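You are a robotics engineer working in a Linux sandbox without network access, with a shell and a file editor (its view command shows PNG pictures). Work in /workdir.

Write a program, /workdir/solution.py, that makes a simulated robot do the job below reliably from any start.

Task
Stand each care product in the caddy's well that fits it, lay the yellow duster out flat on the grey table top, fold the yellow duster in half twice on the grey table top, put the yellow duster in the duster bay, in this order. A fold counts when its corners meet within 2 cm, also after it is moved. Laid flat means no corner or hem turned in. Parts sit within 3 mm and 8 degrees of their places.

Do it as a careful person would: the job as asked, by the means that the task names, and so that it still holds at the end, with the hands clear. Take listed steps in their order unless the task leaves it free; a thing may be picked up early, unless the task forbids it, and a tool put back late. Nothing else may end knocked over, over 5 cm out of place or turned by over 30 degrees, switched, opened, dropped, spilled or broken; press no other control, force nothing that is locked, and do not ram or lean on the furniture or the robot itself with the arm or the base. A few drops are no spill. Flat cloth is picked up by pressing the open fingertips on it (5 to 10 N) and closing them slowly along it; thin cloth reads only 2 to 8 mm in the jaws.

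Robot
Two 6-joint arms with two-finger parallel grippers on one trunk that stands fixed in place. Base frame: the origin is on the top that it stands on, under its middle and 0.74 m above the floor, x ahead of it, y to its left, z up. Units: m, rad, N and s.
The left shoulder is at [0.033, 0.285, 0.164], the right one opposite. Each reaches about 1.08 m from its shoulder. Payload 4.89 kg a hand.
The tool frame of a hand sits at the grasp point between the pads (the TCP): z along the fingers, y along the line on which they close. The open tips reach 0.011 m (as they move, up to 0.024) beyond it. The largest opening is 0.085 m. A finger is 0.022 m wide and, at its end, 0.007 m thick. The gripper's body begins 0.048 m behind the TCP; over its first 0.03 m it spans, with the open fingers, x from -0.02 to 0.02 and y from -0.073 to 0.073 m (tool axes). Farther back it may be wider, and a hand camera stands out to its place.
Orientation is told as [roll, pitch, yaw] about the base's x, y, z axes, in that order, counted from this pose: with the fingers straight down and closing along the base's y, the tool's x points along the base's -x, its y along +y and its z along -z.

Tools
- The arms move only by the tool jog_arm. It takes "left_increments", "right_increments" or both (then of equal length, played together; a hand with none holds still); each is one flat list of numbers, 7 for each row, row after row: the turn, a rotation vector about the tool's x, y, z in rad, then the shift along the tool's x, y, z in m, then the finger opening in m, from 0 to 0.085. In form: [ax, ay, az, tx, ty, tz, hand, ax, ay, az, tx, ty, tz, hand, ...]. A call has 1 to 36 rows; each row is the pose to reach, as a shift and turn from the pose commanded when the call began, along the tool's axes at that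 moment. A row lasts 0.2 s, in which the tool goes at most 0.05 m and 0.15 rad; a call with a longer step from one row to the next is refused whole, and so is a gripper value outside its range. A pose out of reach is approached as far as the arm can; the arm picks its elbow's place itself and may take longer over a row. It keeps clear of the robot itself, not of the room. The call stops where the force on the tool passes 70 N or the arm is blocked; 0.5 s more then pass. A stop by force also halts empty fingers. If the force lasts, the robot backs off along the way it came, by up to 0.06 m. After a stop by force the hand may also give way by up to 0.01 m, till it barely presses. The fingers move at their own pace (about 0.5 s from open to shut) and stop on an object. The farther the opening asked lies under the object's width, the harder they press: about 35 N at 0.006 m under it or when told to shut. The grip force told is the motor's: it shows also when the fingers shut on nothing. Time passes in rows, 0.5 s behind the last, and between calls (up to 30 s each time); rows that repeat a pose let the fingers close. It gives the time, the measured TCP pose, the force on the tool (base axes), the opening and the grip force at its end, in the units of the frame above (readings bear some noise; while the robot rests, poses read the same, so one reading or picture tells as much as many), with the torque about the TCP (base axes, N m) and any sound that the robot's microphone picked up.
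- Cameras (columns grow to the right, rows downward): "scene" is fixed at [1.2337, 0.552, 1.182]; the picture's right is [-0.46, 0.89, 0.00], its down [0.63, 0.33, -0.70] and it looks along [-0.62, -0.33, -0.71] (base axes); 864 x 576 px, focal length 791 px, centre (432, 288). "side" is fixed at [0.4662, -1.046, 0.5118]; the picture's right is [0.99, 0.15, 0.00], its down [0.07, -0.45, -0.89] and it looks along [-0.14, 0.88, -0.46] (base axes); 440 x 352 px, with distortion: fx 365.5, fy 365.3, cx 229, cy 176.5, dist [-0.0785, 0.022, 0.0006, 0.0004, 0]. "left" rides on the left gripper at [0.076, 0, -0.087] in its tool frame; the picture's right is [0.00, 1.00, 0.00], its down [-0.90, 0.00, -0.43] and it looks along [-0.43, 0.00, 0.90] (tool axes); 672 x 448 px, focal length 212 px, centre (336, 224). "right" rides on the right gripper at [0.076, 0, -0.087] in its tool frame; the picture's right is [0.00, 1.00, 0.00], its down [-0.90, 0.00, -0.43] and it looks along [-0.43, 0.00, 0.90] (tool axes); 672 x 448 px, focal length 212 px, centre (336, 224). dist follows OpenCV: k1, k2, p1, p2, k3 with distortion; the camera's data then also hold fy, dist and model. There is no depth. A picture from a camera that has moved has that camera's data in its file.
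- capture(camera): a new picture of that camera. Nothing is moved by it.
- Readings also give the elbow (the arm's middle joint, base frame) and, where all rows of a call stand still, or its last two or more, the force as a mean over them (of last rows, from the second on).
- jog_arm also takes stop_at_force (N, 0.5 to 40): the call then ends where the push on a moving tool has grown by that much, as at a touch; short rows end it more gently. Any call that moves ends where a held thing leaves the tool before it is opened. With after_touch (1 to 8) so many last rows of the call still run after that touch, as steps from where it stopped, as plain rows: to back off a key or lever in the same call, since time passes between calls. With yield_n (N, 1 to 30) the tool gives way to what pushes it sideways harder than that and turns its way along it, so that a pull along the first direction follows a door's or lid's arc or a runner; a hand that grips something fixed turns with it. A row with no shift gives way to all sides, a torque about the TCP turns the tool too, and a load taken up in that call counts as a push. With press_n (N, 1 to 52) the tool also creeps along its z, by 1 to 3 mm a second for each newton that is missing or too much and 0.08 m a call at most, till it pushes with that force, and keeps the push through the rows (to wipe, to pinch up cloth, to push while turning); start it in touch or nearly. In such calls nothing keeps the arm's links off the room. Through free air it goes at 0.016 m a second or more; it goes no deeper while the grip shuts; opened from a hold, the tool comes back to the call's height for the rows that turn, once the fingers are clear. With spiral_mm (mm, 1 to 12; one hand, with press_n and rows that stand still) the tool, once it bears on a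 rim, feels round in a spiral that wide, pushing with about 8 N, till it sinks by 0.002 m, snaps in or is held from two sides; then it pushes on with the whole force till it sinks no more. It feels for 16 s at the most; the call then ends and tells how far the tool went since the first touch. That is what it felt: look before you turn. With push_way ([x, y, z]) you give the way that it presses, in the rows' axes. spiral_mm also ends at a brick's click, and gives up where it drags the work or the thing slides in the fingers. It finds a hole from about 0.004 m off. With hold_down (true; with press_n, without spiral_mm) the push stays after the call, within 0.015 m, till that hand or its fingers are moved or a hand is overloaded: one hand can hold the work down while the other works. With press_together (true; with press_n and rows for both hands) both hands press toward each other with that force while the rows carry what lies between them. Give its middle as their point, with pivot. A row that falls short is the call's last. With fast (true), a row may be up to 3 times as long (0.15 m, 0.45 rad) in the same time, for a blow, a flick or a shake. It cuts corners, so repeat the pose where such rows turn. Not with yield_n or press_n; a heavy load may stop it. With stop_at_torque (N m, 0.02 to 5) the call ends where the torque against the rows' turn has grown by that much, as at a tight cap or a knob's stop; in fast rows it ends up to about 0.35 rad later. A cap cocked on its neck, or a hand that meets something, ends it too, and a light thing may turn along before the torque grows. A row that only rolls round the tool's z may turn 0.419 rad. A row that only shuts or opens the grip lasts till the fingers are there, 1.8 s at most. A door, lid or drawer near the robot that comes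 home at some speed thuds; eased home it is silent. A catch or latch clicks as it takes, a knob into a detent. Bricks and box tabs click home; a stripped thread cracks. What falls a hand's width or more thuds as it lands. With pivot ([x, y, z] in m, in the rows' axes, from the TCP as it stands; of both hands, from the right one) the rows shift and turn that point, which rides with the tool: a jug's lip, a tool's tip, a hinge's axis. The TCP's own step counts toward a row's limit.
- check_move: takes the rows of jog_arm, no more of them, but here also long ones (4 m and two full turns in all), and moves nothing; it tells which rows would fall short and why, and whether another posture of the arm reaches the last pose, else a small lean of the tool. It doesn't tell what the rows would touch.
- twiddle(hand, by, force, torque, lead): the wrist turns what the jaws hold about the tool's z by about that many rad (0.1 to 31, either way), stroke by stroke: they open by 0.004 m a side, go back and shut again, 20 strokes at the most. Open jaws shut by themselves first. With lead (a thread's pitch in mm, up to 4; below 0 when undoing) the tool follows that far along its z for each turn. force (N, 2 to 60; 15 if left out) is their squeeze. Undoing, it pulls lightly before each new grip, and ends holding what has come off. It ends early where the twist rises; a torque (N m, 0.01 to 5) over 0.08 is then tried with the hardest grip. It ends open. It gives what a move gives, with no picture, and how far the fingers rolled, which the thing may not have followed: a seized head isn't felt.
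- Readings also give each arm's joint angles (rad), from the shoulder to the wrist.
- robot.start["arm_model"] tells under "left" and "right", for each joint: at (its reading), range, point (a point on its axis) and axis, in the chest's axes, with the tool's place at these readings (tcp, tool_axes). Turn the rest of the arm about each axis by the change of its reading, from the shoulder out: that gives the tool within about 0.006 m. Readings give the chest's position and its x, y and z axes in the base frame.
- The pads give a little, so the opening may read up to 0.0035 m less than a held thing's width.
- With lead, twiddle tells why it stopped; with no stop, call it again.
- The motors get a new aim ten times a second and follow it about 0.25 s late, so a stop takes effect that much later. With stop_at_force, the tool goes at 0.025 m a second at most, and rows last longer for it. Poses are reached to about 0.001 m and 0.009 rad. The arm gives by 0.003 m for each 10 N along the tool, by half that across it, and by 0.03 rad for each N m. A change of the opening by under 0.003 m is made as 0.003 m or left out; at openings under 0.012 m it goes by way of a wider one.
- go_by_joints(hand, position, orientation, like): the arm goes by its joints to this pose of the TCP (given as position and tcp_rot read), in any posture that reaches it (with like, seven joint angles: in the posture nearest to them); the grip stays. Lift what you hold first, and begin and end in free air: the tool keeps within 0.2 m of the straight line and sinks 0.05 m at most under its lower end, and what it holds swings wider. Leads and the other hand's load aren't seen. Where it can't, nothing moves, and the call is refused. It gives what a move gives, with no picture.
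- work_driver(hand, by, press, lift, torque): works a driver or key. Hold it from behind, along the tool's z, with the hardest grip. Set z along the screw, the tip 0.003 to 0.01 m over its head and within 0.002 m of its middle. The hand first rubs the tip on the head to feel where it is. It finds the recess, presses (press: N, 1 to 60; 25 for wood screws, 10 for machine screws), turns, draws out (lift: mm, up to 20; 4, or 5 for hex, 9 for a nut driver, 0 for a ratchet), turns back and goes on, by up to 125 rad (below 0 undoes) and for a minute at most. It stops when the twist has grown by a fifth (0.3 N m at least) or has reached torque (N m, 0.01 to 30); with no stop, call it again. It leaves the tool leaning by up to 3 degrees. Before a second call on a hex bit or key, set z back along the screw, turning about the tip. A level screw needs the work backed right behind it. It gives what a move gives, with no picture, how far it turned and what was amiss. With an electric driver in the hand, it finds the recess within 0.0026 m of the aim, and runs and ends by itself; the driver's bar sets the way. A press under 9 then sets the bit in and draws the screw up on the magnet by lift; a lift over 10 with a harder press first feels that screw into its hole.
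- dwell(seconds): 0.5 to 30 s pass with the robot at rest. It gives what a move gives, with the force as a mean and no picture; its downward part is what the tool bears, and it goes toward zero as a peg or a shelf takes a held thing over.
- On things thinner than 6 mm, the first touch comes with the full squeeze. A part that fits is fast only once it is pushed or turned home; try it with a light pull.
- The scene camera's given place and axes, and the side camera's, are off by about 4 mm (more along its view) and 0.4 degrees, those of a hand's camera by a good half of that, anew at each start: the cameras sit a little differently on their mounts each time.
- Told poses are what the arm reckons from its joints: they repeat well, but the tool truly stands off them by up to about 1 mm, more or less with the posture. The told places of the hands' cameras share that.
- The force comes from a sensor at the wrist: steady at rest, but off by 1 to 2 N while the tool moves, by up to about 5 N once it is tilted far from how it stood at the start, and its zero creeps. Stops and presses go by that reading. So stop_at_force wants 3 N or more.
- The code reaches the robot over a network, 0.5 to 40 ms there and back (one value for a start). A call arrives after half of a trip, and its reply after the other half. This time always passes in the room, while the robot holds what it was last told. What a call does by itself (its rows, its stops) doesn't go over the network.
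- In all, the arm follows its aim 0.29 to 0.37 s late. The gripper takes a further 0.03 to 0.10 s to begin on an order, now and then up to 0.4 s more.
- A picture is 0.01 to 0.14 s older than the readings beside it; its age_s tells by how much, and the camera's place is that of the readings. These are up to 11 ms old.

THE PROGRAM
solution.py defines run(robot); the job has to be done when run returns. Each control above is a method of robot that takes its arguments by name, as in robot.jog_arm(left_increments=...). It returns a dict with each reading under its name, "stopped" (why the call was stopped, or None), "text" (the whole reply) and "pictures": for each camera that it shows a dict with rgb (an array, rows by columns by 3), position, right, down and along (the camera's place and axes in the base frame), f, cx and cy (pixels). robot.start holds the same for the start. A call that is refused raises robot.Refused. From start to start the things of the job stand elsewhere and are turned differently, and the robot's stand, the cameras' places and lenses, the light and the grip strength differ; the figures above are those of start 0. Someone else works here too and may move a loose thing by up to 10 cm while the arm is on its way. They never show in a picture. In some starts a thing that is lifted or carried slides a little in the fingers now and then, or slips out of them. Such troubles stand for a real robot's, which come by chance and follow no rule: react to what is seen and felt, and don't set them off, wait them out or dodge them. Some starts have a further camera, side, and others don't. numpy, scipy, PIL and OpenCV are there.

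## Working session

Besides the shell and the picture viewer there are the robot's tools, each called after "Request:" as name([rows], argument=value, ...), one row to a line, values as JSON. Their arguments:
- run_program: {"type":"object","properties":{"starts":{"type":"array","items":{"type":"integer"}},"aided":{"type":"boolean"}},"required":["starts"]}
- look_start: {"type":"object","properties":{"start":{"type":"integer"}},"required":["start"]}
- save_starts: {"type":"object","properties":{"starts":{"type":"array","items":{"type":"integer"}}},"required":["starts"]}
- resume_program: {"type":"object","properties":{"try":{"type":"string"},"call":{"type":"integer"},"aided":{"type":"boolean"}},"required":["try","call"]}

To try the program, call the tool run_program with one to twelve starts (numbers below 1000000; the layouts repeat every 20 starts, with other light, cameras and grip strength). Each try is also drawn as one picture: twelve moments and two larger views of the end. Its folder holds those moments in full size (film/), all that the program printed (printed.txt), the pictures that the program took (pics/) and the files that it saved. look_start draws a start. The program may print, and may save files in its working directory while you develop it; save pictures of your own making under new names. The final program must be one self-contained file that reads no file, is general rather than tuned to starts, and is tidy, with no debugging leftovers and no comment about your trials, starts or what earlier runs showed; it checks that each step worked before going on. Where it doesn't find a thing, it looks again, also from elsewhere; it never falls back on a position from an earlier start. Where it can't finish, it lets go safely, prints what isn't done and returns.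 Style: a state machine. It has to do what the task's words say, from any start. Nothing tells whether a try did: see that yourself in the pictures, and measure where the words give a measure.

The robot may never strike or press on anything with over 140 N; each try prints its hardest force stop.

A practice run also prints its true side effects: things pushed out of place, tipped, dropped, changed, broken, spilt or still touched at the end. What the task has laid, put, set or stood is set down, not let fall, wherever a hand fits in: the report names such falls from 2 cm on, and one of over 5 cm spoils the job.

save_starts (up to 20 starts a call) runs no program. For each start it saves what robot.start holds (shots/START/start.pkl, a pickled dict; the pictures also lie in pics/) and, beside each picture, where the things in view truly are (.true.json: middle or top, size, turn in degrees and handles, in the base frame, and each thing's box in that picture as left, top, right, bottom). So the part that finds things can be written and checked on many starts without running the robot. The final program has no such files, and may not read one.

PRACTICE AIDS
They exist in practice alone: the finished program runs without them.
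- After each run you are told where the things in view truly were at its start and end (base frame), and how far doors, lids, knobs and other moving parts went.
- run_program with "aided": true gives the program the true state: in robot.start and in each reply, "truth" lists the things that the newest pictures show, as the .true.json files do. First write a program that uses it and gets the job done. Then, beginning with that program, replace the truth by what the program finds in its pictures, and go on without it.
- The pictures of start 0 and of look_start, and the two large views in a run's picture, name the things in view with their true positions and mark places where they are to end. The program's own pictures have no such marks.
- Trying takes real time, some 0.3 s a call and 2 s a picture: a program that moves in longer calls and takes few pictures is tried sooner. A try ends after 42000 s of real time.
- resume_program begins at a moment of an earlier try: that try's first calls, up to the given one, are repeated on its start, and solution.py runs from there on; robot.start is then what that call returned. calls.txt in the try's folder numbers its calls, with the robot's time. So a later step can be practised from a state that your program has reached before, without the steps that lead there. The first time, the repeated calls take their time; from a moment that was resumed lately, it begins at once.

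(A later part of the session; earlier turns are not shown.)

```bash
cd /workdir && for d in runs/083_* runs/084_*; do grep -H "RESULT stow" $d/log.txt | sed 's/runs.//; s/.log.txt//' | cut -c1-200; done; sed -n 75,90p old/src_084/55_pinch.py; cat raw.py
```

```text
083_start23:[528.4 c278] RESULT stow 2 pinched w [3.3] [[3, 2, 0], [10, 4, 2], [3, 0, 0], [3, 0, 0]]
083_start23:[537.3 c281] RESULT stow 2 laid w [3.3] [[519, 260, 9], [519, 266, 12], [530, 268, 7], [529, 266, 8]]
083_start24:[508.1 c273] RESULT stow 2 pinched w [3.9] [[0, 0, 0], [0, 0, -1], [0, 0, 0], [0, 0, 0]]
083_start24:[516.8 c276] RESULT stow 2 laid w [3.6] [[523, 351, 9], [528, 355, 7], [531, 361, 7], [520, 356, 12]]
083_start27:[475.9 c252] RESULT stow 2 pinched w [3.5] [[0, 0, 0], [-1, 0, 1], [4, -2, 0], [0, 0, 0]]
083_start27:[484.6 c255] RESULT stow 2 laid w [3.5] [[520, 251, 11], [522, 255, 12], [529, 255, 16], [525, 255, 7]]
083_start33:[482.0 c257] RESULT stow 2 pinched w [4.4] [[7, 4, 0], [7, 4, 0], [7, 4, 0], [6, 4, -1]]
083_start33:[490.7 c260] RESULT stow 2 laid w [4.4] [[355, 255, 11], [359, 255, 9], [349, 258, 11], [354, 258, 18]]
083_start36:[544.6 c279] RESULT stow 2 pinched w [2.9] [[-2, 0, 0], [5, 1, -1], [-2, -1, 0], [-2, -1, 0]]
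083_start36:[553.6 c282] RESULT stow 2 laid w [2.5] [[366, 327, 19], [370, 355, 14], [382, 327, 24], [373, 327, 22]]
083_start38:[478.2 c265] RESULT stow 2 pinched w [3.3] [[2, 0, 0], [3, 0, 0], [3, 1, 0], [15, 1, -1]]
083_start38:[487.1 c268] RESULT stow 2 laid w [3.3] [[525, 359, 7], [525, 357, 10], [513, 350, 10], [518, 368, 13]]
084_start40:[495.2 c266] RESULT stow 2 pinched w [1.7] [[14, 7, -1], [1, -1, 0], [0, 0, 0], [0, -1, 0]]
084_start40:[503.9 c269] RESULT stow 2 laid w [1.7] [[341, 329, 7], [398, 277, 41], [395, 277, 36], [397, 277, 33]]
084_start40:[769.8 c401] RESULT stow 2 pinched w [10.9] [[1, 0, 0], [1, 0, 0], [1, 1, 0], [5, 1, 0]]
084_start40:[778.5 c404] RESULT stow 2 laid w [11.2] [[515, 282, 10], [514, 284, 8], [517, 285, 7], [520, 308, 19]]
084_start41:[452.0 c239] RESULT stow 2 pinched w [2.5] [[3, 2, 0], [4, 2, -1], [4, 2, 0], [6, 2, 1]]
084_start41:[459.9 c242] RESULT stow 2 laid w [2.9] [[541, 188, 7], [542, 187, 9], [536, 205, 10], [541, 215, 12]]
084_start41:[751.4 c380] RESULT stow 2 pinched w [4.7] [[7, 0, 0], [4, 0, 1], [5, 0, 0], [8, 1, 0]]
084_start41:[760.4 c383] RESULT stow 2 laid w [4.3] [[523, 207, 11], [528, 183, 11], [528, 184, 8], [523, 210, 21]]
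084_start42:[615.0 c321] RESULT stow 2 pinched w [5.1] [[6, 1, 0], [6, 1, 0], [6, 1, 0], [5, 1, 0]]
084_start42:[623.9 c324] RESULT stow 2 laid w [4.5] [[515, 248, 7], [520, 269, 13], [518, 264, 14], [517, 261, 11]]
084_start46:[421.6 c229] RESULT stow 2 pinched w [2.7] [[12, 1, 0], [10, 0, 0], [9, 2, 0], [10, 2, 0]]
084_start46:[429.3 c232] RESULT stow 2 laid w [2.0] [[386, 157, 9], [413, 140, 12], [415, 126, 18], [414, 126, 15]]
084_start46:[840.3 c427] RESULT stow 2 pinched w [4.3] [[7, 1, 0], [7, 1, 0], [6, 0, 0], [8, 1, -1]]
084_start46:[848.6 c430] RESULT stow 2 laid w [4.3] [[531, 168, 22], [527, 171, 17], [535, 147, 7], [527, 169, 22]]
084_start48:[439.6 c235] RESULT stow 2 pinched w [3.2] [[6, 1, 1], [5, 1, 0], [5, 1, 0], [6, 0, 0]]
084_start48:[448.4 c238] RESULT stow 2 laid w [4.0] [[379, 254, 10], [374, 257, 9], [372, 235, 11], [378, 262, 12]]
084_start49:[488.4 c259] RESULT stow 2 pinched w [5.3] [[4, 0, 0], [4, 1, 0], [8, 3, 1], [9, 3, 1]]
084_start49:[498.0 c262] RESULT stow 2 laid w [4.0] [[532, 336, 7], [532, 337, 11], [520, 354, 12], [522, 359, 13]]
084_start50:[435.5 c235] RESULT stow 2 pinched w [0.0] [[0, 0, 0], [0, 0, 0], [0, 0, 0], [3, 0, 0]]
084_start50:[455.0 c244] RESULT stow 2 pinched w [0.4] [[0, 0, 0], [0, 0, 0], [0, 0, 0], [0, 0, 0]]
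084_start50:[473.8 c253] RESULT stow 2 pinched w [0.0] [[0, 0, 0], [0, 0, 0], [0, 0, 0], [0, 0, 0]]
084_start50:[491.5 c262] RESULT stow 2 pinched w [0.0] [[0, 0, 0], [0, 0, 0], [0, 0, 0], [0, 0, 0]]
084_start50:[824.4 c412] RESULT stow 2 pinched w [4.3] [[4, 1, 0], [5, 1, -3], [3, 1, 0], [3, 0, 0]]
084_start50:[833.2 c415] RESULT stow 2 laid w [4.3] [[528, 354, 13], [533, 365, 15], [530, 332, 7], [527, 332, 9]]
084_start51:[572.8 c305] RESULT stow 2 pinched w [5.3] [[4, -8, 0], [7, -10, -1], [7, -9, -2], [5, -8, 1]]
084_start51:[581.5 c308] RESULT stow 2 laid w [4.0] [[317, 202, 7], [329, 210, 21], [330, 202, 16], [318, 201, 9]]
084_start52:[791.6 c414] RESULT stow 2 pinched w [4.3] [[4, 1, 0], [5, 2, 0], [3, 1, 0], [3, 1, 0]]
084_start52:[800.4 c417] RESULT stow 2 laid w [4.3] [[369, 333, 7], [373, 359, 16], [373, 355, 14], [375, 351, 9]]


class EdgeGrip(Pinch):
    """A bowed hand takes cloth by its faces where it stands out over the table's edge.

    TRACK tells for each row of the closing (row, opening, how far out from `place`, height) of the lower
    fingertip. For an end that droops, it comes up from below before the upper finger shuts on it.
    """
    TRACK = np.array([(0, 0.078, 0.007, -0.046), (3, 0.052, 0.009, -0.023), (6, 0.021, 0.007, -0.007),
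                      (8, 0.021, 0.007, -0.007), (11, 0.0, 0.0, 0.001), (13, 0.0, 0.0, 0.001)])

    @classmethod
    def at(cls, place, inward, lean=0.0):
        return cls(place, inward, cls.TRACK[0, 1], lean=lean)

    def middles(self, rows):
"""raw.py cols scale run_start:caps : pictures as they are; optional crop x0,y0,x1,y1 after @"""
import pickle,glob,cv2,numpy as np,sys,tools
ims=[];lab=[]
for spec in sys.argv[3:]:
    spec,*crop=spec.split('@'); run,ns=spec.split(':')
    for n in ns.split(','):
        f=glob.glob('runs/%s/cap_%03d_*.pkl'%(run.replace('_','_start'),int(n)))[0]; c=pickle.load(open(f,'rb')); g=cv2.imdecode(c['png'],1)[:,:,::-1].copy()
        if crop: a,b,x,y=map(int,crop[0].split(',')); g=g[b:y,a:x]
        k=float(sys.argv[2])/g.shape[1]; g=cv2.resize(g,None,fx=k,fy=k,interpolation=cv2.INTER_CUBIC); ims.append((255*(g/255.)**.7).astype('u1')); lab.append(run+'#'+n+' '+c['tag'])
h=max(i.shape[0] for i in ims); ims=[np.pad(i,((0,h-i.shape[0]),(0,0),(0,0))) for i in ims]
tools.grid(ims,int(sys.argv[1]),'v/g.png',lab)
```

```bash
cd /workdir && for d in runs/083_* runs/084_*; do grep -H "FOLDED? 2" $d/log.txt | sed 's/runs.//; s/.log.txt//; s/FOLDED? 2//' | cut -c1-190; done
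```

```text
083_start23:[503.6 c265]  True gap 11 sides [166.0, 167.0, 171.0, 159.0] dent 4 top 0.028 [[290, -85, 3], [293, -91, 4], [294, -95, 1], [292, -91, 2]]
083_start23:[517.3 c273]  True gap 11 sides [166.0, 168.0, 161.0, 166.0] dent 4 top 0.025 [[453, -47, 4], [457, -53, 4], [457, -57, 1], [455, -53, 2]]
083_start23:[543.3 c285]  True gap 15 sides [157.0, 173.0, 170.0, 159.0] dent 12 top 0.03 [[519, 260, 9], [519, 266, 12], [531, 268, 7], [529, 266, 8]]
083_start24:[485.7 c261]  True gap 16 sides [172.0, 169.0, 161.0, 168.0] dent 6 top 0.02 [[287, -89, 7], [291, -92, 6], [301, -96, 8], [292, -88, 13]]
083_start24:[498.1 c268]  True gap 16 sides [171.0, 169.0, 163.0, 168.0] dent 5 top 0.019 [[450, -48, 7], [453, -51, 7], [464, -56, 8], [455, -47, 13]]
083_start24:[521.6 c280]  True gap 13 sides [165.0, 166.0, 169.0, 167.0] dent 7 top 0.025 [[523, 351, 8], [528, 355, 7], [531, 361, 7], [520, 357, 13]]
083_start27:[442.4 c240]  True gap 10 sides [165.0, 165.0, 171.0, 163.0] dent 5 top 0.025 [[295, -96, 7], [302, -98, 7], [300, -104, 10], [298, -104, 1]]
083_start27:[454.6 c247]  True gap 11 sides [165.0, 168.0, 165.0, 164.0] dent 4 top 0.026 [[456, -55, 7], [464, -57, 7], [462, -64, 10], [459, -63, 1]]
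083_start27:[489.4 c259]  True gap 12 sides [168.0, 166.0, 166.0, 167.0] dent 5 top 0.032 [[520, 251, 11], [522, 255, 12], [529, 255, 17], [525, 255, 7]]
083_start33:[452.9 c244]  True gap 14 sides [159.0, 172.0, 168.0, 166.0] dent 4 top 0.031 [[291, 61, 5], [292, 57, 3], [293, 69, 5], [295, 65, 14]]
083_start33:[466.1 c252]  True gap 14 sides [166.0, 163.0, 165.0, 167.0] dent 4 top 0.026 [[453, 90, 5], [453, 87, 3], [455, 99, 5], [458, 95, 14]]
083_start33:[495.9 c264]  True gap 11 sides [171.0, 167.0, 169.0, 164.0] dent 7 top 0.03 [[355, 255, 11], [359, 255, 9], [349, 259, 11], [354, 258, 17]]
083_start36:[493.4 c259]  True gap 17 sides [164.0, 169.0, 163.0, 168.0] dent 8 top 0.023 [[295, 73, 1], [300, 65, 9], [295, 59, 11], [295, 66, 3]]
083_start36:[505.8 c266]  True gap 16 sides [168.0, 165.0, 168.0, 165.0] dent 8 top 0.023 [[455, 102, 1], [461, 95, 8], [456, 89, 10], [455, 96, 3]]
083_start36:[523.9 c274]  True gap 16 sides [163.0, 164.0, 169.0, 163.0] dent 4 top 0.026 [[455, 102, 1], [464, 95, 7], [456, 89, 11], [455, 96, 3]]
083_start36:[558.1 c286]  False gap 33 sides [180.0, 162.0, 184.0, 163.0] dent 8 top 0.032 [[366, 327, 19], [369, 355, 13], [382, 327, 24], [373, 327, 22]]
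083_start36:[560.7 c288]  False gap 33 sides [162.0, 184.0, 164.0, 177.0] dent 13 top 0.032 [[366, 327, 19], [369, 355, 13], [382, 327, 24], [373, 327, 22]]
083_start36:[562.2 c290]  False gap 33 sides [177.0, 162.0, 185.0, 164.0] dent 13 top 0.032 [[366, 327, 19], [369, 355, 13], [382, 327, 24], [373, 327, 22]]
083_start38:[443.6 c248]  True gap 11 sides [166.0, 164.0, 169.0, 161.0] dent 4 top 0.018 [[292, -107, 1], [295, -109, 4], [290, -100, 4], [297, -107, 9]]
083_start38:[455.8 c255]  True gap 11 sides [163.0, 169.0, 165.0, 165.0] dent 4 top 0.018 [[458, -59, 1], [460, -61, 4], [455, -51, 4], [462, -58, 8]]
083_start38:[467.1 c260]  True gap 11 sides [163.0, 169.0, 164.0, 165.0] dent 4 top 0.018 [[458, -59, 1], [460, -61, 4], [455, -51, 4], [462, -58, 8]]
083_start38:[491.6 c272]  True gap 19 sides [160.0, 171.0, 171.0, 158.0] dent 10 top 0.024 [[525, 359, 7], [525, 357, 10], [513, 350, 10], [518, 368, 12]]
084_start40:[471.6 c254]  True gap 9 sides [161.0, 166.0, 163.0, 165.0] dent 3 top 0.016 [[297, 69, 7], [289, 66, 5], [293, 66, 3], [294, 66, 2]]
084_start40:[484.4 c261]  True gap 10 sides [166.0, 144.0, 165.0, 148.0] dent 4 top 0.016 [[476, 101, 8], [467, 99, 5], [470, 99, 3], [471, 99, 2]]
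084_start40:[508.7 c273]  False gap 84 sides [178.0, 207.0, 175.0, 174.0] dent 37 top 0.041 [[341, 329, 7], [398, 277, 41], [395, 277, 36], [397, 277, 33]]
084_start40:[746.4 c389]  True gap 13 sides [167.0, 166.0, 166.0, 162.0] dent 4 top 0.016 [[280, -104, 4], [285, -102, 3], [285, -107, 1], [290, -102, 12]]
084_start40:[759.2 c396]  True gap 14 sides [168.0, 165.0, 164.0, 159.0] dent 5 top 0.016 [[462, -58, 4], [466, -56, 3], [466, -62, 1], [472, -56, 12]]
084_start40:[783.8 c408]  True gap 27 sides [166.0, 174.0, 164.0, 159.0] dent 7 top 0.029 [[515, 282, 10], [514, 284, 8], [517, 285, 7], [520, 307, 19]]
084_start41:[426.5 c226]  True gap 12 sides [165.0, 165.0, 168.0, 161.0] dent 4 top 0.02 [[294, -99, 1], [295, -100, 3], [291, -92, 4], [300, -100, 4]]
084_start41:[439.8 c234]  True gap 12 sides [160.0, 167.0, 152.0, 166.0] dent 4 top 0.02 [[467, -61, 1], [467, -62, 3], [464, -54, 4], [473, -62, 4]]
084_start41:[465.6 c246]  False gap 28 sides [162.0, 164.0, 191.0, 170.0] dent 10 top 0.029 [[541, 188, 7], [542, 187, 9], [536, 205, 10], [541, 215, 12]]
084_start41:[727.8 c367]  True gap 15 sides [165.0, 165.0, 170.0, 163.0] dent 5 top 0.017 [[302, -99, 5], [295, -102, 4], [296, -102, 2], [305, -101, 14]]
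084_start41:[740.9 c375]  True gap 16 sides [161.0, 168.0, 162.0, 165.0] dent 5 top 0.018 [[472, -57, 5], [465, -60, 4], [466, -61, 2], [475, -59, 15]]
084_start41:[766.5 c387]  False gap 30 sides [155.0, 197.0, 175.0, 174.0] dent 12 top 0.027 [[523, 207, 11], [528, 183, 11], [528, 184, 8], [523, 211, 21]]
084_start42:[590.1 c308]  True gap 12 sides [163.0, 169.0, 163.0, 165.0] dent 3 top 0.018 [[288, -96, 1], [296, -91, 8], [289, -88, 8], [291, -92, 6]]
084_start42:[603.5 c316]  True gap 12 sides [160.0, 168.0, 159.0, 164.0] dent 3 top 0.019 [[464, -59, 1], [473, -54, 7], [465, -52, 7], [467, -55, 6]]
084_start42:[629.2 c328]  True gap 22 sides [168.0, 166.0, 170.0, 144.0] dent 9 top 0.03 [[515, 247, 7], [520, 268, 13], [518, 262, 14], [517, 259, 12]]
084_start46:[398.2 c217]  True gap 9 sides [162.0, 170.0, 164.0, 166.0] dent 6 top 0.019 [[300, 59, 6], [298, 58, 5], [295, 60, 3], [293, 63, 2]]
084_start46:[410.6 c224]  True gap 9 sides [168.0, 149.0, 165.0, 153.0] dent 6 top 0.02 [[476, 50, 6], [473, 48, 5], [470, 50, 3], [468, 53, 2]]
084_start46:[440.5 c237]  False gap 42 sides [151.0, 166.0, 190.0, 182.0] dent 19 top 0.047 [[387, 156, 8], [413, 140, 12], [415, 126, 17], [414, 126, 15]]
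084_start46:[817.1 c415]  True gap 21 sides [162.0, 165.0, 171.0, 161.0] dent 5 top 0.02 [[291, -110, 20], [300, -106, 12], [290, -117, 1], [296, -108, 19]]
084_start46:[829.5 c422]  True gap 22 sides [163.0, 161.0, 167.0, 156.0] dent 5 top 0.02 [[467, -105, 20], [476, -101, 12], [465, -113, 1], [472, -103, 19]]
084_start46:[860.8 c435]  True gap 27 sides [158.0, 162.0, 163.0, 172.0] dent 5 top 0.032 [[531, 168, 22], [528, 172, 17], [535, 148, 7], [527, 169, 22]]
084_start48:[405.3 c222]  True gap 8 sides [162.0, 170.0, 165.0, 165.0] dent 3 top 0.023 [[295, 80, 5], [301, 84, 4], [295, 85, 3], [302, 82, 6]]
084_start48:[423.2 c230]  True gap 8 sides [165.0, 157.0, 166.0, 160.0] dent 5 top 0.017 [[465, 94, 4], [471, 98, 4], [466, 99, 3], [473, 96, 6]]
084_start48:[454.9 c242]  True gap 28 sides [172.0, 173.0, 160.0, 171.0] dent 10 top 0.033 [[378, 258, 10], [374, 261, 9], [372, 238, 11], [378, 265, 12]]
084_start48:[463.4 c249]  True gap 28 sides [175.0, 169.0, 163.0, 173.0] dent 7 top 0.034 [[364, 261, 10], [359, 263, 9], [358, 240, 11], [363, 268, 12]]
084_start49:[458.2 c247]  True gap 11 sides [167.0, 164.0, 168.0, 163.0] dent 8 top 0.016 [[294, -101, 1], [296, -103, 2], [292, -93, 5], [298, -96, 5]]
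084_start49:[471.0 c254]  True gap 12 sides [158.0, 166.0, 157.0, 168.0] dent 9 top 0.015 [[466, -57, 1], [468, -60, 2], [465, -49, 4], [471, -53, 5]]
084_start49:[508.3 c266]  False gap 26 sides [163.0, 187.0, 170.0, 174.0] dent 12 top 0.029 [[532, 336, 7], [532, 337, 11], [520, 355, 13], [522, 359, 13]]
084_start50:[412.1 c223]  True gap 10 sides [166.0, 164.0, 170.0, 161.0] dent 5 top 0.021 [[299, -98, 1], [302, -100, 2], [301, -90, 5], [304, -95, 5]]
084_start50:[424.9 c230]  True gap 10 sides [148.0, 170.0, 144.0, 163.0] dent 10 top 0.016 [[469, -58, 1], [472, -60, 2], [472, -50, 5], [476, -55, 5]]
084_start50:[442.5 c239]  True gap 11 sides [162.0, 145.0, 171.0, 142.0] dent 11 top 0.018 [[469, -58, 1], [472, -60, 2], [472, -50, 5], [479, -55, 5]]
084_start50:[462.0 c248]  True gap 11 sides [162.0, 145.0, 171.0, 142.0] dent 11 top 0.018 [[469, -58, 1], [472, -60, 2], [472, -50, 5], [479, -55, 5]]
084_start50:[480.7 c257]  True gap 11 sides [147.0, 170.0, 141.0, 162.0] dent 10 top 0.018 [[469, -58, 1], [472, -60, 2], [472, -50, 5], [479, -55, 5]]
084_start50:[796.4 c400]  True gap 15 sides [165.0, 163.0, 171.0, 163.0] dent 4 top 0.022 [[302, -102, 6], [309, -107, 12], [299, -109, 1], [301, -104, 3]]
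084_start50:[809.1 c407]  True gap 16 sides [165.0, 154.0, 168.0, 155.0] dent 5 top 0.021 [[470, -57, 6], [477, -62, 13], [467, -64, 1], [470, -59, 3]]
084_start50:[838.1 c419]  False gap 34 sides [170.0, 165.0, 191.0, 170.0] dent 12 top 0.027 [[529, 355, 13], [533, 365, 16], [530, 332, 7], [527, 332, 9]]
084_start51:[549.4 c293]  True gap 9 sides [164.0, 164.0, 168.0, 168.0] dent 3 top 0.019 [[242, 68, 1], [240, 66, 8], [236, 65, 7], [240, 69, 2]]
084_start51:[562.3 c300]  True gap 9 sides [164.0, 154.0, 164.0, 163.0] dent 4 top 0.011 [[419, 98, 1], [418, 95, 8], [413, 94, 7], [417, 98, 2]]
084_start51:[591.8 c312]  True gap 17 sides [156.0, 173.0, 168.0, 154.0] dent 12 top 0.033 [[317, 203, 7], [328, 209, 18], [329, 202, 16], [318, 202, 8]]
084_start52:[767.8 c401]  True gap 11 sides [166.0, 170.0, 161.0, 165.0] dent 6 top 0.017 [[298, 69, 1], [306, 66, 8], [304, 65, 6], [300, 64, 3]]
084_start52:[781.0 c409]  True gap 12 sides [163.0, 157.0, 169.0, 161.0] dent 4 top 0.012 [[466, 103, 1], [475, 99, 8], [473, 98, 6], [469, 97, 3]]
084_start52:[810.3 c421]  True gap 28 sides [166.0, 168.0, 164.0, 169.0] dent 6 top 0.029 [[369, 333, 7], [373, 359, 16], [373, 356, 14], [375, 351, 9]]
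```

```bash
cd /workdir && ls runs/084_start48 | grep -E "cap_0[67]" | tr '\n' ' '; ls runs/084_start41 | grep -E "pinched|laid" | tr '\n' ' '; ls runs/083_start24 runs/083_start27 runs/084_start52 runs/084_start49| grep -E "stow_pinched|stow_laid" | tr '\n' ' '
```

```text
cap_060_fold_pinched.pkl cap_061_fold.pkl cap_062_fold.pkl cap_063_fold_laid.pkl cap_064_inspect.pkl cap_065_slide.pkl cap_066_inspect.pkl cap_067_fold.pkl cap_068_fold_pinched.pkl cap_069_fold.pkl cap_070_fold.pkl cap_071_fold_laid.pkl cap_072_inspect.pkl cap_073_slide.pkl cap_074_inspect.pkl cap_075_stow.pkl cap_076_stow_pinched.pkl cap_077_stow_laid.pkl cap_078_inspect.pkl cap_079_nudge.pkl cap_061_fold_pinched.pkl cap_064_fold_laid.pkl cap_069_fold_pinched.pkl cap_072_fold_laid.pkl cap_077_stow_pinched.pkl cap_078_stow_laid.pkl cap_097_fold_pinched.pkl cap_100_fold_laid.pkl cap_105_fold_pinched.pkl cap_108_fold_laid.pkl cap_113_stow_pinched.pkl cap_114_stow_laid.pkl cap_084_stow_pinched.pkl cap_085_stow_laid.pkl cap_081_stow_pinched.pkl cap_082_stow_laid.pkl cap_082_stow_pinched.pkl cap_083_stow_laid.pkl cap_115_stow_pinched.pkl cap_116_stow_laid.pkl 
```

```bash
cd /workdir && ls runs/084_start52 | tail -6 | tr '\n' ' '; python3 raw.py 3 640 084_48:75,76,78 084_52:114,115,117 083_24:83,84,86
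```

```text
film film.png log.txt pics printed.txt solution.py 
```

View /workdir/v/g.png

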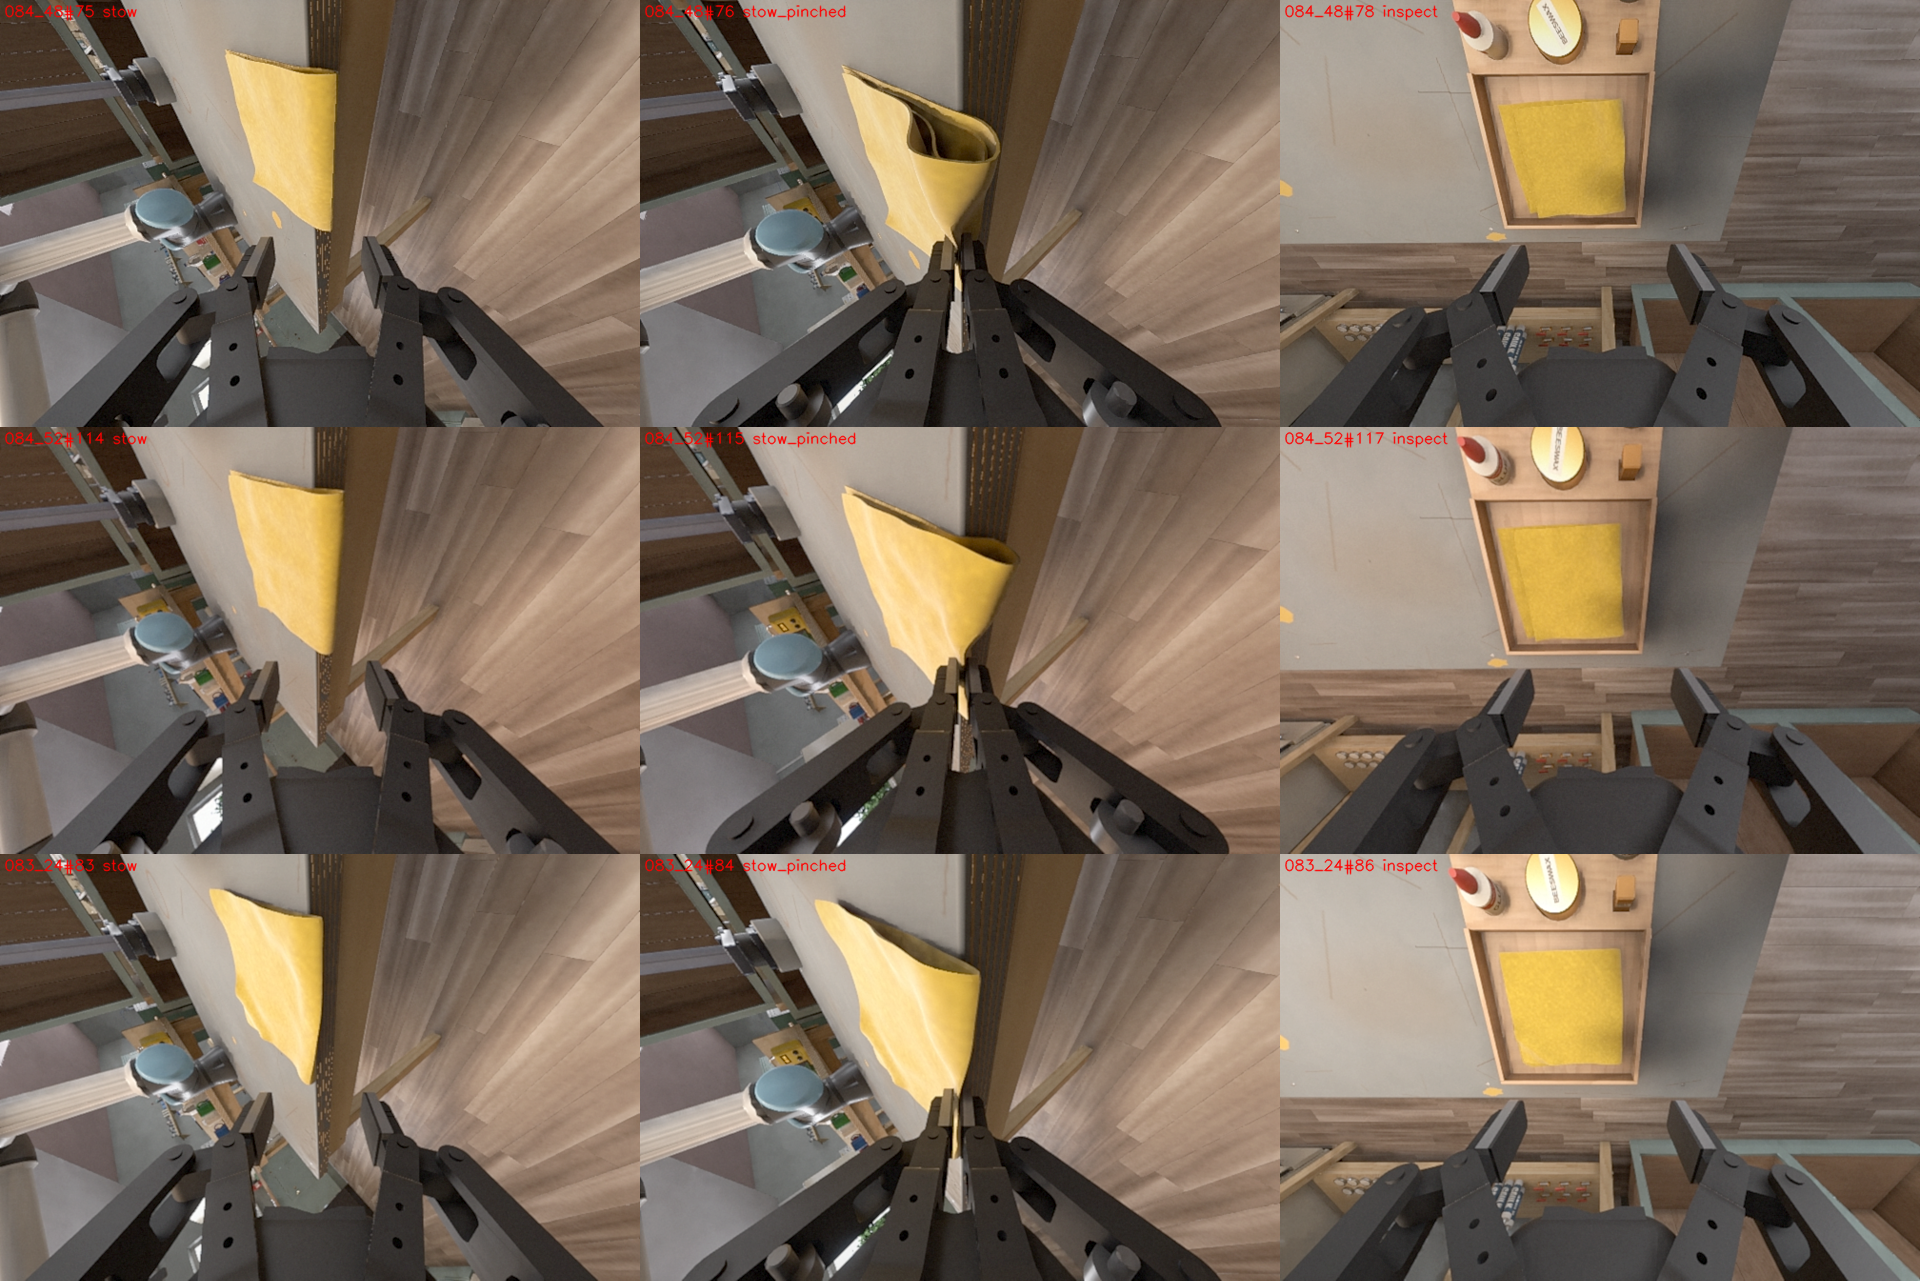

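```bash
cd /workdir && cat exp/story.py; for k in 45 54 55; do echo "== $k"; grep -E "STATE|find |PRINT|next_to" runs/084_start$k/log.txt | awk '/INSPECT/{f=1} f' | grep -v "STATE INSPECT" | grep -v next_to | cut -c1-75 | head -70; done
```

```text
import sys,re,glob
for run in sorted((r for p in sys.argv[1:] for r in glob.glob('runs/'+(p.replace('_','_start') if '_' in p else p+'_start*'))),key=lambda r:int(r.split('start')[1])):
    out=[];state=None;cap=0;t0=None
    for l in open(run+'/log.txt'):
        m=re.search(r'cap (\d+) \w+ inspect',l)
        if m: cap=int(m[1])
        if ' STATE ' in l:
            state=l.split()[-1]
            if state=='INSPECT' and t0 is None: t0=l.split()[0][1:]
            if state in('HANG','OPEN_OUT','SPREAD','FOLD','STOW','SMOOTH'): out.append({'SMOOTH':'M','HANG':'H','OPEN_OUT':'O','SPREAD':'S','FOLD':'FOLD','STOW':'STOW'}[state])
        if state=='INSPECT' and re.search(r'\]   find ',l):
            m=re.search(r'TRUE (\S+)',l); out.append(' %s'%(m and int(round(100*float(m[1])))))
        if 'PRINT' in l and t0: out.append('!')
        if 'CRASH' in l: out.append('CRASH')
        if 'FOLDED?' in l: w=l.split('FOLDED?')[1].split(); out.append('[#%d f%s %s %smm]'%(cap,w[0],w[1][0],w[3]))
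    print(run[5:],'t',t0,''.join(out))
== 45
[236.5 c135]   find 0.4s area 0.334 cut 0.00 sides [254.0, 152.0, 250.0, 14
[236.5 c135] STATE HANG
[261.6 c147]   find 0.3s area 0.333 cut 0.00 sides [137.0, 268.0, 134.0, 27
[261.6 c147] STATE OPEN_OUT
[296.8 c162]   find 0.8s area 0.294 cut 0.00 sides [319.0, 84.0, 284.0, 126
[296.8 c162] STATE HANG
[323.5 c174]   find 0.4s area 0.292 cut 0.00 sides [231.0, 164.0, 246.0, 99
[323.5 c174] STATE HANG
[351.7 c186]   find 0.5s area 0.387 cut 0.00 sides [252.0, 136.0, 293.0, 15
[351.7 c186] STATE OPEN_OUT
[382.2 c199]   find 0.4s area 0.520 cut 0.00 sides [245.0, 153.0, 331.0, 24
[382.2 c199] STATE SPREAD
[394.6 c204] PRINT spread: the duster has slipped
[394.6 c204] STATE RECOVER_DUSTER
[410.9 c217]   find 0.8s None
[410.9 c217] PRINT inspect: the duster was not found
[410.9 c217] STATE RECOVER_DUSTER
[425.0 c227]   find 0.9s None
[425.0 c227] PRINT inspect: the duster was not found
[425.0 c227] STATE RECOVER_DUSTER
[436.8 c237]   find 0.8s None
[436.8 c237] PRINT inspect: the duster was not found
[436.8 c237] STATE RECOVER_DUSTER
[450.0 c247]   find 0.8s None
[450.0 c247] PRINT inspect: the duster was not found
[450.0 c247] STATE RECOVER_DUSTER
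[461.6 c257]   find 0.8s None
[461.6 c257] PRINT inspect: the duster was not found
[461.6 c257] STATE RECOVER_DUSTER
[475.0 c267]   find 0.8s None
[475.0 c267] PRINT inspect: the duster was not found
[475.0 c267] STATE RECOVER_DUSTER
[486.8 c277]   find 0.9s None
[486.8 c277] PRINT inspect: the duster was not found
[486.8 c277] STATE RECOVER_DUSTER
[498.6 c287]   find 0.9s None
[498.6 c287] PRINT inspect: the duster was not found
[498.6 c287] STATE RECOVER_DUSTER
[510.4 c297]   find 0.8s None
[510.4 c297] PRINT inspect: the duster was not found
[510.4 c297] STATE RECOVER_DUSTER
[522.2 c307]   find 0.8s None
[522.2 c307] PRINT inspect: the duster was not found
[522.2 c307] STATE RECOVER_DUSTER
[534.4 c317]   find 0.7s None
[534.4 c317] PRINT inspect: the duster was not found
[534.4 c317] STATE RECOVER_DUSTER
[548.3 c327]   find 0.8s None
[548.3 c327] PRINT inspect: the duster was not found
[548.3 c327] STATE RECOVER_DUSTER
[559.6 c337]   find 0.7s None
[559.6 c337] PRINT inspect: the duster was not found
[559.6 c337] STATE RECOVER_DUSTER
[571.1 c347]   find 0.7s None
[571.1 c347] PRINT inspect: the duster was not found
[571.1 c347] STATE RECOVER_DUSTER
[584.3 c357]   find 0.7s None
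[584.3 c357] PRINT inspect: the duster was not found
[584.3 c357] STATE RECOVER_DUSTER
[597.3 c367]   find 0.7s None
[597.3 c367] PRINT inspect: the duster was not found
[597.3 c367] STATE RECOVER_DUSTER
[609.4 c377]   find 0.7s None
[609.4 c377] PRINT inspect: the duster was not found
[609.4 c377] STATE RECOVER_DUSTER
[623.4 c387]   find 0.8s None
[623.4 c387] PRINT inspect: the duster was not found
[623.4 c387] STATE RECOVER_DUSTER
[636.4 c397]   find 0.7s None
[636.4 c397] PRINT inspect: the duster was not found
== 54
[215.8 c133]   find 0.8s area 0.274 cut 0.00 sides [254.0, 140.0, 224.0, 12
[215.8 c133] STATE HANG
[247.1 c145]   find 0.4s area 0.416 cut 0.00 sides [198.0, 358.0, 166.0, 25
[247.1 c145] STATE OPEN_OUT
[278.1 c158]   find 0.5s area 0.304 cut 0.00 sides [132.0, 252.0, 149.0, 33
[278.1 c158] STATE SPREAD
[307.1 c171]   find 0.4s area 0.382 cut 0.00 sides [170.0, 208.0, 170.0, 30
[307.1 c171] STATE SPREAD
[336.0 c184]   find 0.4s area 0.453 cut 0.00 sides [355.0, 158.0, 260.0, 17
[336.0 c184] STATE HANG
[367.1 c196]   find 0.4s area 0.347 cut 0.00 sides [193.0, 262.0, 139.0, 25
[367.1 c196] STATE SPREAD
[398.5 c209]   find 0.5s area 0.354 cut 0.00 sides [159.0, 200.0, 258.0, 18
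[398.5 c209] STATE SPREAD
[429.1 c222]   find 0.4s area 0.477 cut 0.00 sides [179.0, 150.0, 179.0, 25
[429.1 c222] STATE HANG
[461.3 c234]   find 0.4s area 0.319 cut 0.00 sides [132.0, 185.0, 237.0, 18
[461.3 c234] STATE SPREAD
[492.6 c247]   find 0.4s area 0.395 cut 0.00 sides [219.0, 158.0, 311.0, 16
[492.6 c247] STATE SPREAD
[522.4 c260]   find 0.4s area 0.428 cut 0.00 sides [254.0, 169.0, 350.0, 16
[522.4 c260] STATE HANG
[555.9 c272]   find 0.5s area 0.463 cut 0.00 sides [188.0, 381.0, 169.0, 27
[555.9 c272] STATE OPEN_OUT
[585.9 c285]   find 0.5s area 0.351 cut 0.00 sides [368.0, 145.0, 288.0, 13
[585.9 c285] STATE SPREAD
[613.9 c298]   find 0.4s area 0.382 cut 0.00 sides [170.0, 275.0, 146.0, 36
[613.9 c298] STATE SPREAD
[645.9 c311]   find 0.5s area 0.491 cut 0.00 sides [440.0, 209.0, 384.0, 13
[645.9 c311] STATE HANG
[678.5 c323]   find 0.4s area 0.284 cut 0.00 sides [204.0, 198.0, 140.0, 19
[678.5 c323] STATE HANG
[711.8 c335]   find 0.4s area 0.377 cut 0.00 sides [339.0, 102.0, 300.0, 15
[711.8 c335] STATE OPEN_OUT
[741.0 c348]   find 0.5s area 0.453 cut 0.00 sides [323.0, 178.0, 219.0, 18
[741.0 c348] STATE SPREAD
[771.0 c362] PRINT Not done: the duster is not folded and in its bay
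== 55
[342.8 c197]   find 0.5s area 0.292 cut 0.00 sides [121.0, 214.0, 181.0, 23
[342.8 c197] STATE HANG
[374.0 c209]   find 0.5s area 0.348 cut 0.00 sides [359.0, 103.0, 313.0, 12
[374.0 c209] STATE OPEN_OUT
[403.7 c222]   find 0.5s area 0.365 cut 0.00 sides [315.0, 140.0, 377.0, 13
[403.7 c222] STATE SPREAD
[432.1 c235]   find 0.5s area 0.431 cut 0.00 sides [255.0, 179.0, 349.0, 14
[432.1 c235] STATE SPREAD
[462.9 c248]   find 0.5s area 0.436 cut 0.00 sides [135.0, 359.0, 150.0, 27
[462.9 c248] STATE HANG
[489.9 c260]   find 0.5s area 0.288 cut 0.00 sides [303.0, 65.0, 273.0, 141
[489.9 c260] STATE OPEN_OUT
[520.3 c273]   find 0.4s area 0.299 cut 0.00 sides [74.0, 266.0, 160.0, 284
[520.3 c273] STATE HANG
[547.3 c285]   find 0.4s area 0.671 cut 0.00 sides [260.0, 280.0, 319.0, 29
[547.3 c285] STATE OPEN_OUT
[577.1 c298]   find 0.4s area 0.441 cut 0.00 sides [333.0, 160.0, 365.0, 14
[577.1 c298] STATE SPREAD
[605.3 c311]   find 0.4s area 0.483 cut 0.00 sides [266.0, 174.0, 358.0, 18
[605.3 c311] STATE SPREAD
[614.0 c315] PRINT spread: the duster was not pinched
[614.0 c315] STATE RECOVER_DUSTER
[622.0 c320]   find 0.5s area 0.518 cut 0.00 sides [281.0, 183.0, 372.0, 18
[622.0 c320] STATE HANG
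[650.3 c332]   find 0.4s area 0.323 cut 0.00 sides [281.0, 106.0, 334.0, 10
[650.3 c332] STATE OPEN_OUT
[680.0 c345]   find 0.4s area 0.489 cut 0.00 sides [191.0, 280.0, 262.0, 23
[680.0 c345] STATE SPREAD
[709.4 c358]   find 0.5s area 0.556 cut 0.00 sides [257.0, 282.0, 272.0, 14
[709.4 c358] STATE SPREAD
[738.0 c371]   find 0.5s area 0.978 cut 0.00 sides [315.0, 313.0, 320.0, 31
[738.0 c371] STATE SMOOTH
[750.6 c378]   find 0.4s area 0.992 cut 0.00 sides [319.0, 309.0, 323.0, 32
[750.6 c378] STATE SMOOTH
[762.4 c385]   find 0.4s area 0.992 cut 0.00 sides [314.0, 314.0, 327.0, 31
[762.4 c385] STATE SPREAD
[766.1 c386] PRINT Not done: the duster is not folded and in its bay
```

```bash
cd /workdir && python3 exp/story.py 083 084; awk '/^\[38[0-9]|^\[39[0-9]|^\[40[0-9]/' runs/084_start45/log.txt | cut -c1-900
```

```text
083_start22 t 208.7  28H 39O 54S 99M 100 99[#56 f0 T 0mm] 94[#58 f0 T 0mm] 88[#60 f0 F 0mm] 82[#62 f0 F 0mm] 76!H!
083_start23 t 216.9  30H 28O 56S! 53H 58O 66S 97M 100 100[#63 f0 T 0mm]FOLD! 100[#65 f0 T 0mm]FOLD 53[#71 f1 T 7mm] 50[#73 f1 T 7mm]FOLD 26[#79 f2 T 11mm] 25[#81 f2 T 11mm]STOW 26[#85 f2 T 15mm]!
083_start24 t 217.9  28H 44O 40S! 39H 67O 59S 99M 97 97[#66 f0 T 0mm]FOLD 50[#72 f1 T 12mm] 50[#74 f1 T 13mm]FOLD 26[#80 f2 T 16mm] 26[#82 f2 T 16mm]STOW 27[#86 f2 T 13mm]!
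083_start26 t None 
083_start27 t 211.1  30H 41O 43S 77S 94M 96M 99 98[#63 f0 T 0mm]FOLD 50[#69 f1 T 12mm] 50[#71 f1 T 14mm]FOLD 26[#77 f2 T 10mm] 27[#79 f2 T 11mm]STOW 26[#83 f2 T 12mm]!
083_start28 t 206.7  32H 34O 35S 73S 98M 100 98[#58 f0 T 0mm] 96[#60 f0 F 0mm] 93[#62 f0 F 0mm] 91[#64 f0 F 0mm] 86!H!
083_start29 t 200.8  28H 63O 61S 94M 95M 97S 98M 100 99[#63 f0 T 0mm] 96[#65 f0 T 0mm] 91[#67 f0 F 0mm] 87[#69 f0 F 0mm] 83!H!
083_start30 t 210.3  30H 63O 73S 93M 93M 100 99[#61 f0 T 0mm] 96[#63 f0 F 0mm] 91[#65 f0 F 0mm] 86[#67 f0 F 0mm] 82!H!
083_start31 t 240.3  32H 68O 59S 99M 99 98[#61 f0 T 0mm] 93[#63 f0 T 0mm] 88[#65 f0 F 0mm] 83[#67 f0 F 0mm] 78!H!
083_start33 t 205.6  30H 32O 50S 89M 90M 95S 98M 99 99[#62 f0 T 0mm]FOLD 51[#68 f1 T 13mm] 52[#70 f1 T 11mm]FOLD 25[#76 f2 T 14mm] 26[#78 f2 T 14mm]STOW 26[#82 f2 T 11mm]!
083_start36 t 290.9  32H 59O 65S 98M 99M 100 98[#70 f0 T 0mm]FOLD 51[#76 f1 T 8mm] 53[#78 f1 T 9mm]FOLD 26[#84 f2 T 17mm] 26[#86 f2 T 16mm]STOW! 25[#88 f2 T 16mm]STOW 27[#92 f2 F 33mm]! 27[#93 f2 F 33mm]! 27[#94 f2 F 33mm]! 27!H!
083_start38 t 203.0  33H 46O 57S 95M 98M 98S 98M 100 100[#63 f0 T 0mm]FOLD 52[#69 f1 T 8mm] 51[#71 f1 T 8mm]FOLD 26[#77 f2 T 11mm] 26[#79 f2 T 11mm]STOW! 26[#81 f2 T 11mm]STOW 26[#85 f2 T 19mm]!
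084_start40 t 212.4  32H 66O 55S 83M 91M 97S 94M 99M 100 98[#66 f0 T 0mm]FOLD 52[#72 f1 T 2mm] 52[#74 f1 T 6mm]FOLD 26[#80 f2 T 9mm] 26[#82 f2 T 10mm]STOW 30[#86 f2 F 84mm]!H 24H! 25H 39O 49S 96M 99M 99 99[#102 f0 T 0mm]FOLD 51[#108 f1 T 5mm] 52[#110 f1 T 10mm]FOLD 26[#116 f2 T 13mm] 26[#118 f2 T 14mm]STOW 27[#122 f2 T 27mm]!
084_start41 t 220.8  30H 72O 66S 99M 99M 100 99[#59 f0 T 0mm]FOLD 50[#65 f1 T 8mm] 51[#67 f1 T 8mm]FOLD 27[#73 f2 T 12mm] 26[#75 f2 T 12mm]STOW 27[#79 f2 F 28mm]!H 19H 42O 42S 81S 96M 99M 100 100[#95 f0 T 0mm]FOLD 51[#101 f1 T 4mm] 51[#103 f1 T 5mm]FOLD 26[#109 f2 T 15mm] 26[#111 f2 T 16mm]STOW 27[#115 f2 F 30mm]!H!
084_start42 t 239.4  28H 49O! 48H 50O! 49H 29O 41S 49S 98M 99M 100 100[#74 f0 T 0mm]FOLD 52[#80 f1 T 6mm] 50[#82 f1 T 6mm]FOLD! 49[#84 f1 T 6mm]FOLD 25[#90 f2 T 12mm] 25[#92 f2 T 12mm]STOW 25[#96 f2 T 22mm]!
084_start45 t 233.0  32H 32O 30H 28H 38O 49S! None! None! None! None! None! None! None! None! None! None! None! None! None! None! None! None! None! None! None! None!!
084_start46 t 212.4  33H 54O 55S 98M 99 100[#57 f0 T 0mm]FOLD 52[#63 f1 T 10mm] 51[#65 f1 T 21mm]FOLD 27[#71 f2 T 9mm] 26[#73 f2 T 9mm]STOW 26[#77 f2 F 42mm]!H 20H 22H! 17H 39O 49S 84M 84M! 84S 98M 98M 96S 98M 100M 100 99[#107 f0 T 0mm]FOLD 49[#113 f1 T 18mm] 50[#115 f1 T 19mm]FOLD 26[#121 f2 T 21mm] 27[#123 f2 T 22mm]STOW 26[#127 f2 T 27mm]!
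084_start48 t 202.3  32H 50O 47S 98M 98M 100 98[#58 f0 T 0mm]FOLD 51[#64 f1 T 6mm] 51[#66 f1 T 6mm]FOLD 26[#72 f2 T 8mm] 26[#74 f2 T 8mm]STOW 27[#78 f2 T 28mm] 27[#80 f2 T 28mm]!
084_start49 t 210.3  28H 55O 61S 90M 88M 96S 98M 100 99[#64 f0 T 0mm]FOLD 52[#70 f1 T 7mm] 52[#72 f1 T 6mm]FOLD 26[#78 f2 T 11mm] 26[#80 f2 T 12mm]STOW 28[#84 f2 F 26mm]!H 18H 29H 29S 24H 28O 30S 56S!
084_start50 t 206.9  30H 61O 63S 95M 98M 100 99[#59 f0 T 0mm]FOLD 52[#65 f1 T 6mm] 52[#67 f1 T 6mm]FOLD 26[#73 f2 T 10mm] 24[#75 f2 T 10mm]STOW! 24[#78 f2 T 11mm]STOW! 24[#81 f2 T 11mm]STOW! 24[#84 f2 T 11mm]STOW! 24!H 34S 24H 46O 47S 64S 100M 100M 100 98[#106 f0 T 0mm]FOLD 49[#112 f1 T 7mm] 52[#114 f1 T 7mm]FOLD 26[#120 f2 T 15mm] 26[#122 f2 T 16mm]STOW 27[#126 f2 F 34mm]!H!
084_start51 t 311.9  32H 56O 61S 99M 100M 99S 99M 100 100[#75 f0 T 0mm]FOLD 52[#81 f1 T 3mm] 52[#83 f1 T 3mm]FOLD 27[#89 f2 T 9mm] 26[#91 f2 T 9mm]STOW 26[#95 f2 T 17mm]!
084_start52 t 235.7  35H 25H 32O 33S 51S 77S 90M 94M 100 98[#69 f0 T 0mm]FOLD! 98[#72 f0 T 0mm]FOLD! 98[#75 f0 T 0mm]FOLD! 98[#78 f0 T 0mm]FOLD! 98!H 47O 59S 95M 96M 97S 99M 99 99[#97 f0 T 0mm]FOLD 52[#103 f1 T 12mm] 52[#105 f1 T 11mm]FOLD 27[#111 f2 T 11mm] 26[#113 f2 T 12mm]STOW 27[#117 f2 T 28mm]!
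084_start54 t 208.3  27H 41O 31S 38S 45H 35S 34S 47H 31S 39S 41H 45O 35S 38S 49H 28H 38O 44S!
084_start55 t 339.0  28H 34O 36S 42S 43H 29O 29H 66O 42S 48S! 50H 31O 48S 54S 93M 95M 96S!
[382.2 c198]   jog 13   l [0.4943, 0.5031, 0.3981, 0.012, -0.002, -0.007] w 0.0848 F [0.0, -0.4, 0.5] r [0.3622, -0.0868, 0.3876, -0.005, 0.002, 0.0] w 0.0851 F [-0.2, -0.5, -0.5]
[382.2 c199]   cap 58 right inspect
[382.2 c199]   find 0.4s area 0.520 cut 0.00 sides [245.0, 153.0, 331.0, 243.0] dent 38 corners [[[0.361, -0.218], 148], [[0.5, -0.266], 111], [[0.531, -0.133], 105], [[0.519, 0.035], 119], [[0.453, 0.079], 88], [[0.291, -0.023], 89]] TRUE 0.49 0.039 [[0.515, -0.123, 0.016], [0.472, -0.211, 0.004], [0.29, -0.023, 0.005], [0.451, 0.079, 0.001]] pairs [99.0, 191.0, 212.0, 246.0, 262.0, 291.0]
[382.2 c199]   lies_flat 0.0s False
[382.2 c199]   next_to_unfold 0.0s SPREAD [-0.9256, -0.7307, -0.4021]
[382.2 c199] STATE SPREAD
[382.2 c199]   best_plan 0.1s [[left, [0.3447, -0.0542], [0.866, -0.5], 0.0, [0.3447, -0.0542, 0.0244, 1.0472, 0.0, 0.0], [0.2821, 0.0758, 0.0404, 0.338, 0.0, 0.0]], [right, [0.4686, -0.2127], [-0.5, 0.866], 0.0, [0.4686, -0.2127, 0.0244, 0.5236, 0.0, 0.0], [0.2679, -0.2388, 0.0404, -0.1856, 0.0, 0.0]]]
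[386.8 c200]   jog 15   l [0.3284, -0.0459, 0.0967, 1.058, 0.007, -0.004] w 0.0499 F [-0.7, 0.3, 0.2] r [0.4808, -0.2355, 0.0942, 0.518, 0.004, 0.004] w 0.0504 F [0.1, -0.6, 0.4]
[386.8 c201]   cap 59 left spread
[386.8 c201]   changed 0.0s 0.0035
[388.4 c202]   jog 3   l [0.3234, -0.0419, 0.0236, 1.058, 0.003, -0.002] w 0.0499 F [-0.3, 0.0, 0.3] r [0.4808, -0.2352, 0.0239, 0.518, 0.004, 0.004] w 0.0504 F [-0.2, -0.3, 0.9]
[391.2 c203]   jog 11 {'press_n': 7.0}  l [0.3452, -0.054, 0.0255, 1.056, 0.003, 0.002] w 0.0013 F [-2.8, -0.4, 7.8] r [0.4686, -0.2136, 0.0266, 0.524, 0.0, 0.0] w 0.0035 F [1.2, -2.6, 7.2]
[394.6 c204]   jog 14   l [0.6391, 0.0256, 0.3218, 0.349, 0.0, -0.009] w 0.0008 F [-1.2, -0.8, 0.1] r [0.6308, -0.1828, 0.3218, -0.183, 0.005, -0.001] w 0.0035 F [-0.5, -0.3, -0.6]
[394.6 c204] PRINT spread: the duster has slipped
[394.6 c204] STATE RECOVER_DUSTER
[396.6 c205]   jog 7  stopped in row 7 (left hand): the held thing left the tool; the commanded pose is now the measured one r [0.6298, -0.1832, 0.0333, -0.189, 0.0, -0.002] w 0.0032 F [-0.2, -0.6, -0.2]
[397.8 c206]   jog 1   l [0.6387, 0.0251, 0.3216, 0.347, 0.001, -0.002] w 0.0499 F [0.0, -0.3, 0.1] r [0.6297, -0.1833, 0.033, -0.189, 0.0, -0.002] w 0.0499 F [-0.1, -0.6, 0.2]
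[399.0 c207]   jog 3   r [0.6299, -0.1833, 0.1407, -0.189, 0.0, 0.0] w 0.0499 F [-0.1, -0.3, -0.5]
[399.0 c207] STATE INSPECT
[402.1 c208]   jog 12   l [0.4938, 0.504, 0.3982, 0.008, -0.004, -0.005] w 0.0851 F [-0.3, -0.2, 0.3] r [0.4317, -0.1025, 0.3884, -0.007, -0.002, -0.002] w 0.0851 F [-0.5, -0.8, 0.0]
[402.1 c209]   cap 60 right inspect
[403.7 c210]   jog 3   l [0.5009, 0.4994, 0.3994, 0.009, -0.002, -0.002] w 0.0851 F [-0.5, -0.2, 0.3] r [0.3645, -0.1986, 0.3881, -0.007, -0.002, 0.001] w 0.0851 F [0.4, -0.1, -0.3]
[403.7 c211]   cap 61 right inspect
[406.6 c212]   jog 9   l [0.3679, 0.1476, 0.3887, 0.009, -0.004, 0.002] w 0.0851 F [-0.5, 0.1, 0.0] r [0.4993, -0.4995, 0.401, -0.007, 0.002, 0.002] w 0.0851 F [0.2, -0.2, -0.4]
[406.6 c213]   cap 62 left inspect
[409.0 c214]   jog 7   l [0.4061, 0.4188, 0.3876, 0.009, -0.002, -0.006] w 0.0851 F [-0.3, -0.5, 0.5] r [0.4991, -0.4991, 0.4008, -0.007, 0.0, -0.002] w 0.0851 F [0.1, -0.3, 0.0]
[409.0 c215]   cap 63 left inspect
```

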